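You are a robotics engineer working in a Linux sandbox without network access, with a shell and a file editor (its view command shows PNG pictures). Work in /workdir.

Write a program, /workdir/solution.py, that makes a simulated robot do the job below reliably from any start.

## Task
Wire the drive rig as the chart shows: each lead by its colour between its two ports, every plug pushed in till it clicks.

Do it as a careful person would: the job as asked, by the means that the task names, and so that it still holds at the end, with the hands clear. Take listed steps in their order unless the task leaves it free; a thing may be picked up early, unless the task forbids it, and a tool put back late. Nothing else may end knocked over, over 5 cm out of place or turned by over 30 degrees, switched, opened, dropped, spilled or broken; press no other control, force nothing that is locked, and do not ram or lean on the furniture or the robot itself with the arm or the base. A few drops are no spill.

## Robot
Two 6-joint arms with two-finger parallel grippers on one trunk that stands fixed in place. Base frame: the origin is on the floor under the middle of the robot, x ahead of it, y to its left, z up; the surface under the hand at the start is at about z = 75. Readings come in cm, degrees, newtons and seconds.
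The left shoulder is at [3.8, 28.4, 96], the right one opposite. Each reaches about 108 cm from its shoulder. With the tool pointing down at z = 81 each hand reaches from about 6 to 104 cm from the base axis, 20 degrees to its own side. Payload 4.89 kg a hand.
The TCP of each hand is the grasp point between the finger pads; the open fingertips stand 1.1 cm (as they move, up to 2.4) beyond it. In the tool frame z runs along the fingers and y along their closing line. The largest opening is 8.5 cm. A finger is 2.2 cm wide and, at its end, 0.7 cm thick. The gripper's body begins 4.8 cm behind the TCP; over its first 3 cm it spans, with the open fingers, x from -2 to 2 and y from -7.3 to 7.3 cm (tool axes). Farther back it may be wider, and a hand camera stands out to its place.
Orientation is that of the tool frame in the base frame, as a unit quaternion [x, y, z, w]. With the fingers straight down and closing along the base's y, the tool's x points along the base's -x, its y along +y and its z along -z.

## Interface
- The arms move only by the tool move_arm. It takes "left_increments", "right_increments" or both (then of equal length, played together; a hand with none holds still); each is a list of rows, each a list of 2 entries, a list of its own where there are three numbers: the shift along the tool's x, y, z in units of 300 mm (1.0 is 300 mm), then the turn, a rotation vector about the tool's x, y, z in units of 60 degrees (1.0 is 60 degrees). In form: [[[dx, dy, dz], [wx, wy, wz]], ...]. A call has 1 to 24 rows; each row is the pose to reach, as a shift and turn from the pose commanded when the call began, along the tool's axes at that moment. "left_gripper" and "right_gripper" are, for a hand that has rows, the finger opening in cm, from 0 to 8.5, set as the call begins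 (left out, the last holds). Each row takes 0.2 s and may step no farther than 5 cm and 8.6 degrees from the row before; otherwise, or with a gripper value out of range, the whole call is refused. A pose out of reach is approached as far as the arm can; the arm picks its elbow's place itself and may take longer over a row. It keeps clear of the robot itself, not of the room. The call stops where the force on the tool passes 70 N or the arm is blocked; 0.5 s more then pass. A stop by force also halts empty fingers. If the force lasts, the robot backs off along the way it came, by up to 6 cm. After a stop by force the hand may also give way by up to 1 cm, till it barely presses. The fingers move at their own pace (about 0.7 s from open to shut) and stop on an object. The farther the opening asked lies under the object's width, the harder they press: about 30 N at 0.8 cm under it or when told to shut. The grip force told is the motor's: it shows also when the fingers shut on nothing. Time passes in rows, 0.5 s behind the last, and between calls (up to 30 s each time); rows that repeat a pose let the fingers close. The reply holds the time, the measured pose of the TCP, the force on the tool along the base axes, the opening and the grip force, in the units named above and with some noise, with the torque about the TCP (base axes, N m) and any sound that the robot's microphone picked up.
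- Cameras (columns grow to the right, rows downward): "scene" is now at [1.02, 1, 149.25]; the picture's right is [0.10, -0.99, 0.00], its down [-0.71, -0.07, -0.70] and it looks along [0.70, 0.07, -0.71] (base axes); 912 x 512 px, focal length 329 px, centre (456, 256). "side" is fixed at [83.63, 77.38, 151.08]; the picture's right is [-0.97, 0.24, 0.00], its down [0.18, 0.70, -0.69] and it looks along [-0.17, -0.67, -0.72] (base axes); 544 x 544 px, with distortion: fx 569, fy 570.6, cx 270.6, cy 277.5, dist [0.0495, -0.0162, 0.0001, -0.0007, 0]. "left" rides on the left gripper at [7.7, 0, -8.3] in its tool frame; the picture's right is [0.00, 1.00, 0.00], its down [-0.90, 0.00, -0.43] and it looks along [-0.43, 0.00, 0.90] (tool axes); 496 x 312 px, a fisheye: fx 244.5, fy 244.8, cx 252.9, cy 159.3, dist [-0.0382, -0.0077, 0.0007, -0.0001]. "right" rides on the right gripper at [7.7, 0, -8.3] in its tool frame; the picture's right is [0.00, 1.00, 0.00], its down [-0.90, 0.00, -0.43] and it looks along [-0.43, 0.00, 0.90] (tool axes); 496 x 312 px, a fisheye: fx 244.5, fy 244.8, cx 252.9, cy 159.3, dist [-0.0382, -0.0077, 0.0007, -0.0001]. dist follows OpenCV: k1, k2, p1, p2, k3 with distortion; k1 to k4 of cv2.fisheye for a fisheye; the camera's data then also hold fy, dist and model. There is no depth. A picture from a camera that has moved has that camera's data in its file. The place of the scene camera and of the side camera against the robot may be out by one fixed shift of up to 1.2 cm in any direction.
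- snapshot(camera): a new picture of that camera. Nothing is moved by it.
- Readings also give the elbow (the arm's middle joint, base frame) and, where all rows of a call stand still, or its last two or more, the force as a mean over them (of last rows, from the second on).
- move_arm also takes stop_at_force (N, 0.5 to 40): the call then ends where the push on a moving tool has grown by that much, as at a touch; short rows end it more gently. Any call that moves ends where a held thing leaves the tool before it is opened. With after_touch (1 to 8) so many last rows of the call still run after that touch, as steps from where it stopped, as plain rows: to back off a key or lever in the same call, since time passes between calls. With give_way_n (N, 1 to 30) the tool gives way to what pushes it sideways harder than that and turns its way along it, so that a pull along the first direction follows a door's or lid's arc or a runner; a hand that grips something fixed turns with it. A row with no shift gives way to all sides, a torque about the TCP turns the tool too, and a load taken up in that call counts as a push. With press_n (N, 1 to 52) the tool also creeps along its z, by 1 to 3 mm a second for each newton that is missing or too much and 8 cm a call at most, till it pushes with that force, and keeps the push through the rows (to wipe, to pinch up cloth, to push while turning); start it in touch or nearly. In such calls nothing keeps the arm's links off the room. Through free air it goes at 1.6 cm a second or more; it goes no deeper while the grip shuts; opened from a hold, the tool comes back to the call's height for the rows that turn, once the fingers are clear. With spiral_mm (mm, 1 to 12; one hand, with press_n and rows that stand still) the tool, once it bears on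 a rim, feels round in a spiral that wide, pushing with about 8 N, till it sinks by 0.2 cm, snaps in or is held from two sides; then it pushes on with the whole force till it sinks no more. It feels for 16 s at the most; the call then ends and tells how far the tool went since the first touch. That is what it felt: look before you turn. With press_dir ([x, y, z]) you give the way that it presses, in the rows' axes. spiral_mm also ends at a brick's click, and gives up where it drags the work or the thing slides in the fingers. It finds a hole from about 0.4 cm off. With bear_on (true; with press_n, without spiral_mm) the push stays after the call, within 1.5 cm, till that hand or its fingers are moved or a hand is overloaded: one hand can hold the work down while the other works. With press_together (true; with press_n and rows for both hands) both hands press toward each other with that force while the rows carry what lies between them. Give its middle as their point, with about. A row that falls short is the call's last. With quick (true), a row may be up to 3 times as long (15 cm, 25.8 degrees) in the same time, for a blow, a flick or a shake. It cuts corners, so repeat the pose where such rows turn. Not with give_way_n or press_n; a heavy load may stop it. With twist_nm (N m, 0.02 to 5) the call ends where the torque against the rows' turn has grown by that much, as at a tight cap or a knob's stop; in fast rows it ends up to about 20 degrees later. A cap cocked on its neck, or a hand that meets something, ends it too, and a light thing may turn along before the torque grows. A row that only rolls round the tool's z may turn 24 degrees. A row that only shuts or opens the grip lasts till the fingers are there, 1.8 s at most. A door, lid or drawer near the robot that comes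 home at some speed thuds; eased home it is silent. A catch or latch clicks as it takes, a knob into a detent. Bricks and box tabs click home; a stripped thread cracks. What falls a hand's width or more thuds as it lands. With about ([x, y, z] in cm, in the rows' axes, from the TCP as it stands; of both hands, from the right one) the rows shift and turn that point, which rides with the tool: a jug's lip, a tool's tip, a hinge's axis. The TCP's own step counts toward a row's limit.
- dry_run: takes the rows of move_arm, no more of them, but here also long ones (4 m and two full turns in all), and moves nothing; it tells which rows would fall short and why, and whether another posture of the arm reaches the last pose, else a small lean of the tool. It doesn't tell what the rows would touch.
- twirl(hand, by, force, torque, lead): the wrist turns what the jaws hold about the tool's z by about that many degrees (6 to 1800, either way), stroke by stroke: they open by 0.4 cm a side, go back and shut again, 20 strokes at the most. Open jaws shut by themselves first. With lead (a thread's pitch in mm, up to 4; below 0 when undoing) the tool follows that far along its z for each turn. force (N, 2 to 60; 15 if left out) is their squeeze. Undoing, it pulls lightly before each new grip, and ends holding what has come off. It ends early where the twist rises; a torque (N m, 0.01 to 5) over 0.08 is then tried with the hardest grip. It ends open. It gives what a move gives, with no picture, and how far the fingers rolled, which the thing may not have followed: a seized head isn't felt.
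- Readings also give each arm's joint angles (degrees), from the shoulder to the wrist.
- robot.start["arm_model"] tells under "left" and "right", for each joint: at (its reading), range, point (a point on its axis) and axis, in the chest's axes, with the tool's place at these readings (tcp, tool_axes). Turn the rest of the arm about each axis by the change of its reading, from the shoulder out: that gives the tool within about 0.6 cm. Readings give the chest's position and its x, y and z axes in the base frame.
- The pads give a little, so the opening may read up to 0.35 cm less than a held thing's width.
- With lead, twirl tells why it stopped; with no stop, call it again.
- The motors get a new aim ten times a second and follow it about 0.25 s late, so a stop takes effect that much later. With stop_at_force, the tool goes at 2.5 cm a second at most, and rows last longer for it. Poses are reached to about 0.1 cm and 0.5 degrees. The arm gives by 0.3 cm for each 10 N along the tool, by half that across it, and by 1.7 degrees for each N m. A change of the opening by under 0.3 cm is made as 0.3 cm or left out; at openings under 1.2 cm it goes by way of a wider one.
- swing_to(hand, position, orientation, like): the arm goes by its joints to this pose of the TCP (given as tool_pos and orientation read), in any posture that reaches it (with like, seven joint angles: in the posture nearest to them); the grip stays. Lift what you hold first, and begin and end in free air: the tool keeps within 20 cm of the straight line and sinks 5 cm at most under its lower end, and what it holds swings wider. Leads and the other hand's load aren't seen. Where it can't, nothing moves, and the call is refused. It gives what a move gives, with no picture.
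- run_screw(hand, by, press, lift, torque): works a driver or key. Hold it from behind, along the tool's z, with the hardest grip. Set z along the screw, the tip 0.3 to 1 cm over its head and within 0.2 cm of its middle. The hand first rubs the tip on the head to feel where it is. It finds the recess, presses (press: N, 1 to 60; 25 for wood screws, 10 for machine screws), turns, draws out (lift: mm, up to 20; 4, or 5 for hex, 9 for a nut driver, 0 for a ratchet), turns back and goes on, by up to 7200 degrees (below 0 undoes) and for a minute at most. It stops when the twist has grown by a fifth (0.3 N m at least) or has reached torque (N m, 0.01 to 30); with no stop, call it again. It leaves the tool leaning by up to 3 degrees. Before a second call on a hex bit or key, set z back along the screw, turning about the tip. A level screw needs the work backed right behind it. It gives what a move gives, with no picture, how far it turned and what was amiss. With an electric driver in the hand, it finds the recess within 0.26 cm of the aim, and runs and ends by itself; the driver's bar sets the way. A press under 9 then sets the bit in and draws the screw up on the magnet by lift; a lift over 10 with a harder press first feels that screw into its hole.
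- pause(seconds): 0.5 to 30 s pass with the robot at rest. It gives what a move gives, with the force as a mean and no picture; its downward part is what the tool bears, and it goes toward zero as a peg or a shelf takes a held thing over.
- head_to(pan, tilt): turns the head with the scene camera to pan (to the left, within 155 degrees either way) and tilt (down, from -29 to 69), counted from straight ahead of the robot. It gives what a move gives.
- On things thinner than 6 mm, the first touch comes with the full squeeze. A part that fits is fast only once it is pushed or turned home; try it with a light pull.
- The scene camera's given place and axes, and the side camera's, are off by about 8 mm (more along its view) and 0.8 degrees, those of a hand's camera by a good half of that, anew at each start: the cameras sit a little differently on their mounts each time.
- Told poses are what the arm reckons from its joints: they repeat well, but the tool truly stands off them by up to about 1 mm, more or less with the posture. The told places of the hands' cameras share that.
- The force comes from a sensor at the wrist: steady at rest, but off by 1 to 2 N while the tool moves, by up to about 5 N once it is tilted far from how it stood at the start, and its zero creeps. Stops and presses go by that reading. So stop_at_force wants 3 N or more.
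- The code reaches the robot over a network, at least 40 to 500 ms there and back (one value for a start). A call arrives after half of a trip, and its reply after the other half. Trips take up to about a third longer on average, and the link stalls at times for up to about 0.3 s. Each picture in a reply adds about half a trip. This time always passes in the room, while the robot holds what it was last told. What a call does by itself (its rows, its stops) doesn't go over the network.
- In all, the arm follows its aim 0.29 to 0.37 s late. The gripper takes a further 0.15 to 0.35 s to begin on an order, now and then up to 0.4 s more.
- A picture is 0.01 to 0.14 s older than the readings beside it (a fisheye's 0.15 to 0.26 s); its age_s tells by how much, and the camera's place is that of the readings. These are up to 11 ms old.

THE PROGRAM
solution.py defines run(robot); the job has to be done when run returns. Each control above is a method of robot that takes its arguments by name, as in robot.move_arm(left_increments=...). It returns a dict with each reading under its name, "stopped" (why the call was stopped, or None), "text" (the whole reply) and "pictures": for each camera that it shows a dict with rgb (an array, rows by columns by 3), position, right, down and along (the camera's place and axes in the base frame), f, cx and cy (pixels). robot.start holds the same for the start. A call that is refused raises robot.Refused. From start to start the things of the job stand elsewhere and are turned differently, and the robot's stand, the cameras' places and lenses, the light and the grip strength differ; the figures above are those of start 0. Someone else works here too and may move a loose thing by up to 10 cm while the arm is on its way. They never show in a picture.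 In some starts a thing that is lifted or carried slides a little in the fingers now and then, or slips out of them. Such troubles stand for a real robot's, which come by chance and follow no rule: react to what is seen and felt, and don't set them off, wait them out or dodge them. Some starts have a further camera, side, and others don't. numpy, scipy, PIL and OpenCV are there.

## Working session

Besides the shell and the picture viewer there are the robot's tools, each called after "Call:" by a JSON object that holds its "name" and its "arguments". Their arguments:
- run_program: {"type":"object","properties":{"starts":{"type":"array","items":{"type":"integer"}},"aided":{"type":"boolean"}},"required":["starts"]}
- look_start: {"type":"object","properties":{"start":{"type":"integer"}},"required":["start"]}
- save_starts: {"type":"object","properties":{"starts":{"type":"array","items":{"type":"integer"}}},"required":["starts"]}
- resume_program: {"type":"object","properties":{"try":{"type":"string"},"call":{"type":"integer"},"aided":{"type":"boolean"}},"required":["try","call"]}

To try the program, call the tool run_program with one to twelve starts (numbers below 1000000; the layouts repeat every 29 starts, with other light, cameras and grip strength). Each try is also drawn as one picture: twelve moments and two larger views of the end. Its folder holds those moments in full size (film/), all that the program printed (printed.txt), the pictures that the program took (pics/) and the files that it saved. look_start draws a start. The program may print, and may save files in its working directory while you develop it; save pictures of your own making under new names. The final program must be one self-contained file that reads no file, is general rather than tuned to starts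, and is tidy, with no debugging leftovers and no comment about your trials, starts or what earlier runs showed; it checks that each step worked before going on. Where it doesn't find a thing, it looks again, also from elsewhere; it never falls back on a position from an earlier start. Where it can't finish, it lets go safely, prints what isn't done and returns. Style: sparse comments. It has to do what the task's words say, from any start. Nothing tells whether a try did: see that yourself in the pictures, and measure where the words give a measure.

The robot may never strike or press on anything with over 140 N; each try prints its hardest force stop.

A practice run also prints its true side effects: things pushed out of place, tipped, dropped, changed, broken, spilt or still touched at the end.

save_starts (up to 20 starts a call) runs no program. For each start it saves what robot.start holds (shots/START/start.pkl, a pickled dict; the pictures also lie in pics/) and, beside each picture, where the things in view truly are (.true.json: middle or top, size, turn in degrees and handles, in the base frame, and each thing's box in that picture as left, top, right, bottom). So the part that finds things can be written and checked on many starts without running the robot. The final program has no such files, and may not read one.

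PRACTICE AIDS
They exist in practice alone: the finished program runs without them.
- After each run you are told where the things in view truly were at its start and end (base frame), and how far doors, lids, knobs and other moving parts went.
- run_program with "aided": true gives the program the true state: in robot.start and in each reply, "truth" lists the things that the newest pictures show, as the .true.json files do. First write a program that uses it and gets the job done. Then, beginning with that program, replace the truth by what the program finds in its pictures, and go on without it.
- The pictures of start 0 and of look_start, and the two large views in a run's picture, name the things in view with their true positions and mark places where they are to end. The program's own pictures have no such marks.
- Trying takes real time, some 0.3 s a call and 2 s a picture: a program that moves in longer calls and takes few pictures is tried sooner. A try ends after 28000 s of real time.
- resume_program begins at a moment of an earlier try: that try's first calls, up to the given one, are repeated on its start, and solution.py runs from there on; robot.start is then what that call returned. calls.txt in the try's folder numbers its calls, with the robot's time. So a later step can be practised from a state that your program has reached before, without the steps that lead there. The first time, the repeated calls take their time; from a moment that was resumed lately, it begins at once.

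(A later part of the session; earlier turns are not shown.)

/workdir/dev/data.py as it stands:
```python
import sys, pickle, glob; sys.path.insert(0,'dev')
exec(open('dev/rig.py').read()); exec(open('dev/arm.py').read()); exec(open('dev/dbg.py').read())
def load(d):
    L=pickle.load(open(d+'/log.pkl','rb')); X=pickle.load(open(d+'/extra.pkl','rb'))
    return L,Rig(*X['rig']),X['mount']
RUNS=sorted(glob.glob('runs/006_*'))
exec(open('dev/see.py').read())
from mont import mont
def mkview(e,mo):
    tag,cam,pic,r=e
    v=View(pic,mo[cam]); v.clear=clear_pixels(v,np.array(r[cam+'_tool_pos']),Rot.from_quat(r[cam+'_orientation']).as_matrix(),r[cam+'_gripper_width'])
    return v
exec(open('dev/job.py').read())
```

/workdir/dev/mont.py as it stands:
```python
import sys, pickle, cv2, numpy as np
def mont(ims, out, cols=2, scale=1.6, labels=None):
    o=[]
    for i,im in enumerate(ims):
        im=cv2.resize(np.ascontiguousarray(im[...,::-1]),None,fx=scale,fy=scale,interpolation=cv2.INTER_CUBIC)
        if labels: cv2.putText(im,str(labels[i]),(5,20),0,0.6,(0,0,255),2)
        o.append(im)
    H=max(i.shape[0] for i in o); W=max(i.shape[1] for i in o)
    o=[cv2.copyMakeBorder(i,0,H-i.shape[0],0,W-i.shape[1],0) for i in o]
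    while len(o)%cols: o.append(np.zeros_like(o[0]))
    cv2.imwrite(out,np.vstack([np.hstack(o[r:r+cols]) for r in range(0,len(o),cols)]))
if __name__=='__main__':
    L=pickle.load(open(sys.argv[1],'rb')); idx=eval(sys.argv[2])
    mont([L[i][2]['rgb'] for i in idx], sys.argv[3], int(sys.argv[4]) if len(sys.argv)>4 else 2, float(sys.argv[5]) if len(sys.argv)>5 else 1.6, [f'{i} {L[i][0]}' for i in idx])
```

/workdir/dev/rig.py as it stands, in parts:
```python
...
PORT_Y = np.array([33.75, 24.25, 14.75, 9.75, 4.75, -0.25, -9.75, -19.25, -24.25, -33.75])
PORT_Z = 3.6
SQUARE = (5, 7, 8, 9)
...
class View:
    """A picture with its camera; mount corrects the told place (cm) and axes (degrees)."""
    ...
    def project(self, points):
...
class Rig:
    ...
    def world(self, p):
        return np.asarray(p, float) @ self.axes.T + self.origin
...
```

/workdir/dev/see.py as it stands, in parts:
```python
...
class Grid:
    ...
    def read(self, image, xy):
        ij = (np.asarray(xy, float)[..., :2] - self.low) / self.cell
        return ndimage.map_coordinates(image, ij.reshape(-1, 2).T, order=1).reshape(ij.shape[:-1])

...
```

View /workdir/runs/007_start14/film.png

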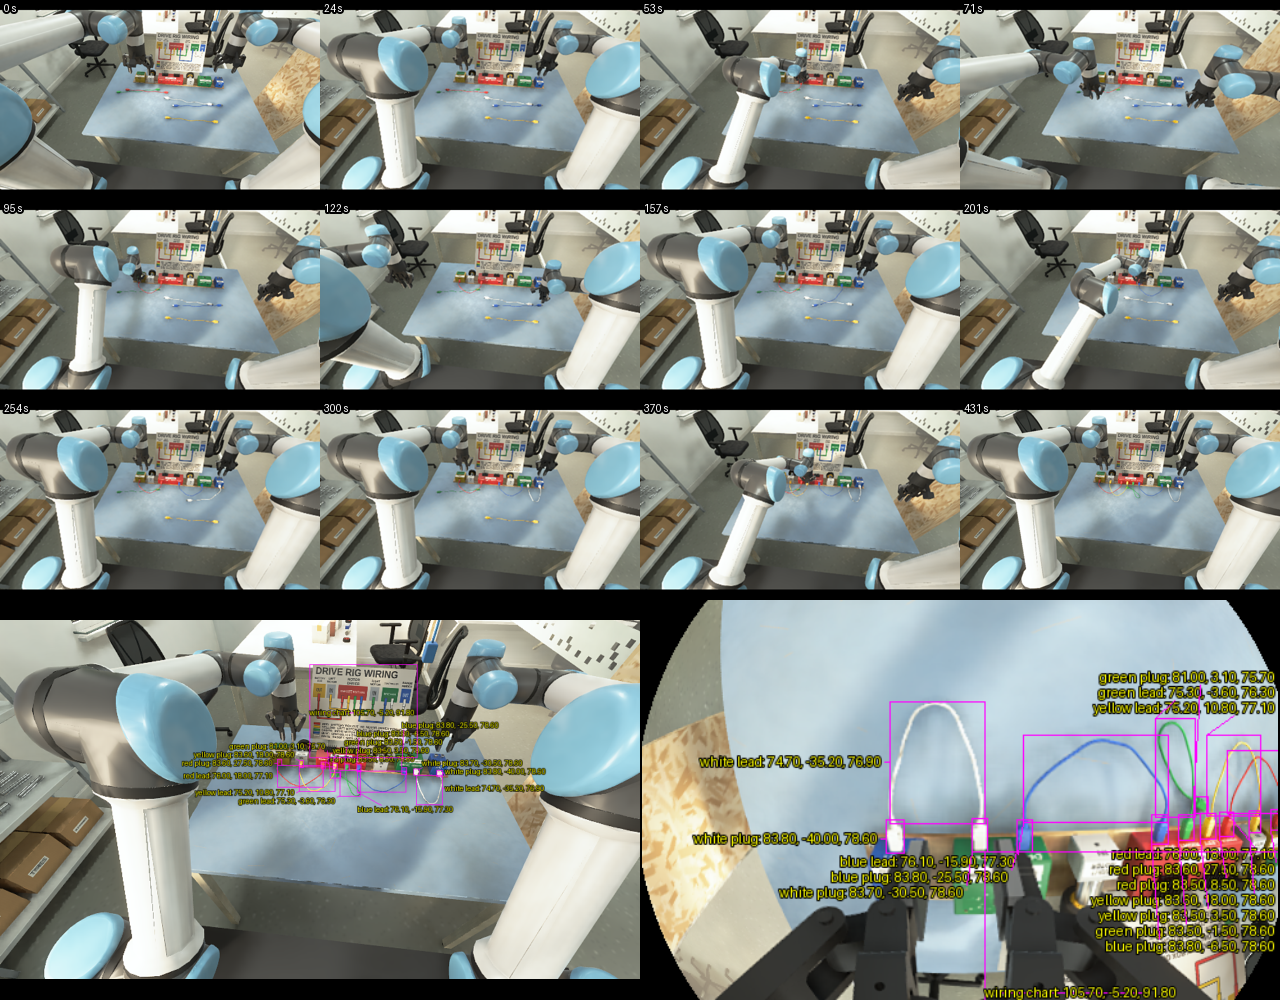

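```bash
cd /workdir && cat > dev/t11.py <<'E'
exec(open('dev/data.py').read())
ims=[];lab=[]
for st in (1,11,15):
    L,rig,mo=load(f'runs/007_start{st}')
    n=0
    for e in L:
        if e[0].startswith('standoff'):
            k=int(e[0].split()[1])
            if k in SQUARE or (k==4 and st==11 and n<2) or (k in(2,1) and st!=11):
                n+=k==4
                v=View(e[2],mo[e[1]]); im=cv2.resize(v.rgb[135:275,190:320],None,fx=2.4,fy=2.4,interpolation=cv2.INTER_CUBIC)
                hw=(0.65,0.45)
                P=v.project(rig.world([[0,PORT_Y[k]+a*hw[0],PORT_Z+b*hw[1]] for a,b in((1,1),(1,-1),(-1,-1),(-1,1))]))
                for p in P: cv2.circle(im,tuple(np.round((p-[190,135]+0.5)*2.4).astype(int)),1,(0,255,0),-1)
                ims.append(im); lab.append(f'{st} p{k}')
mont(ims,'v/a.png',6,1,lab)
E
python3 dev/t11.py
```

```text
(no output)
```

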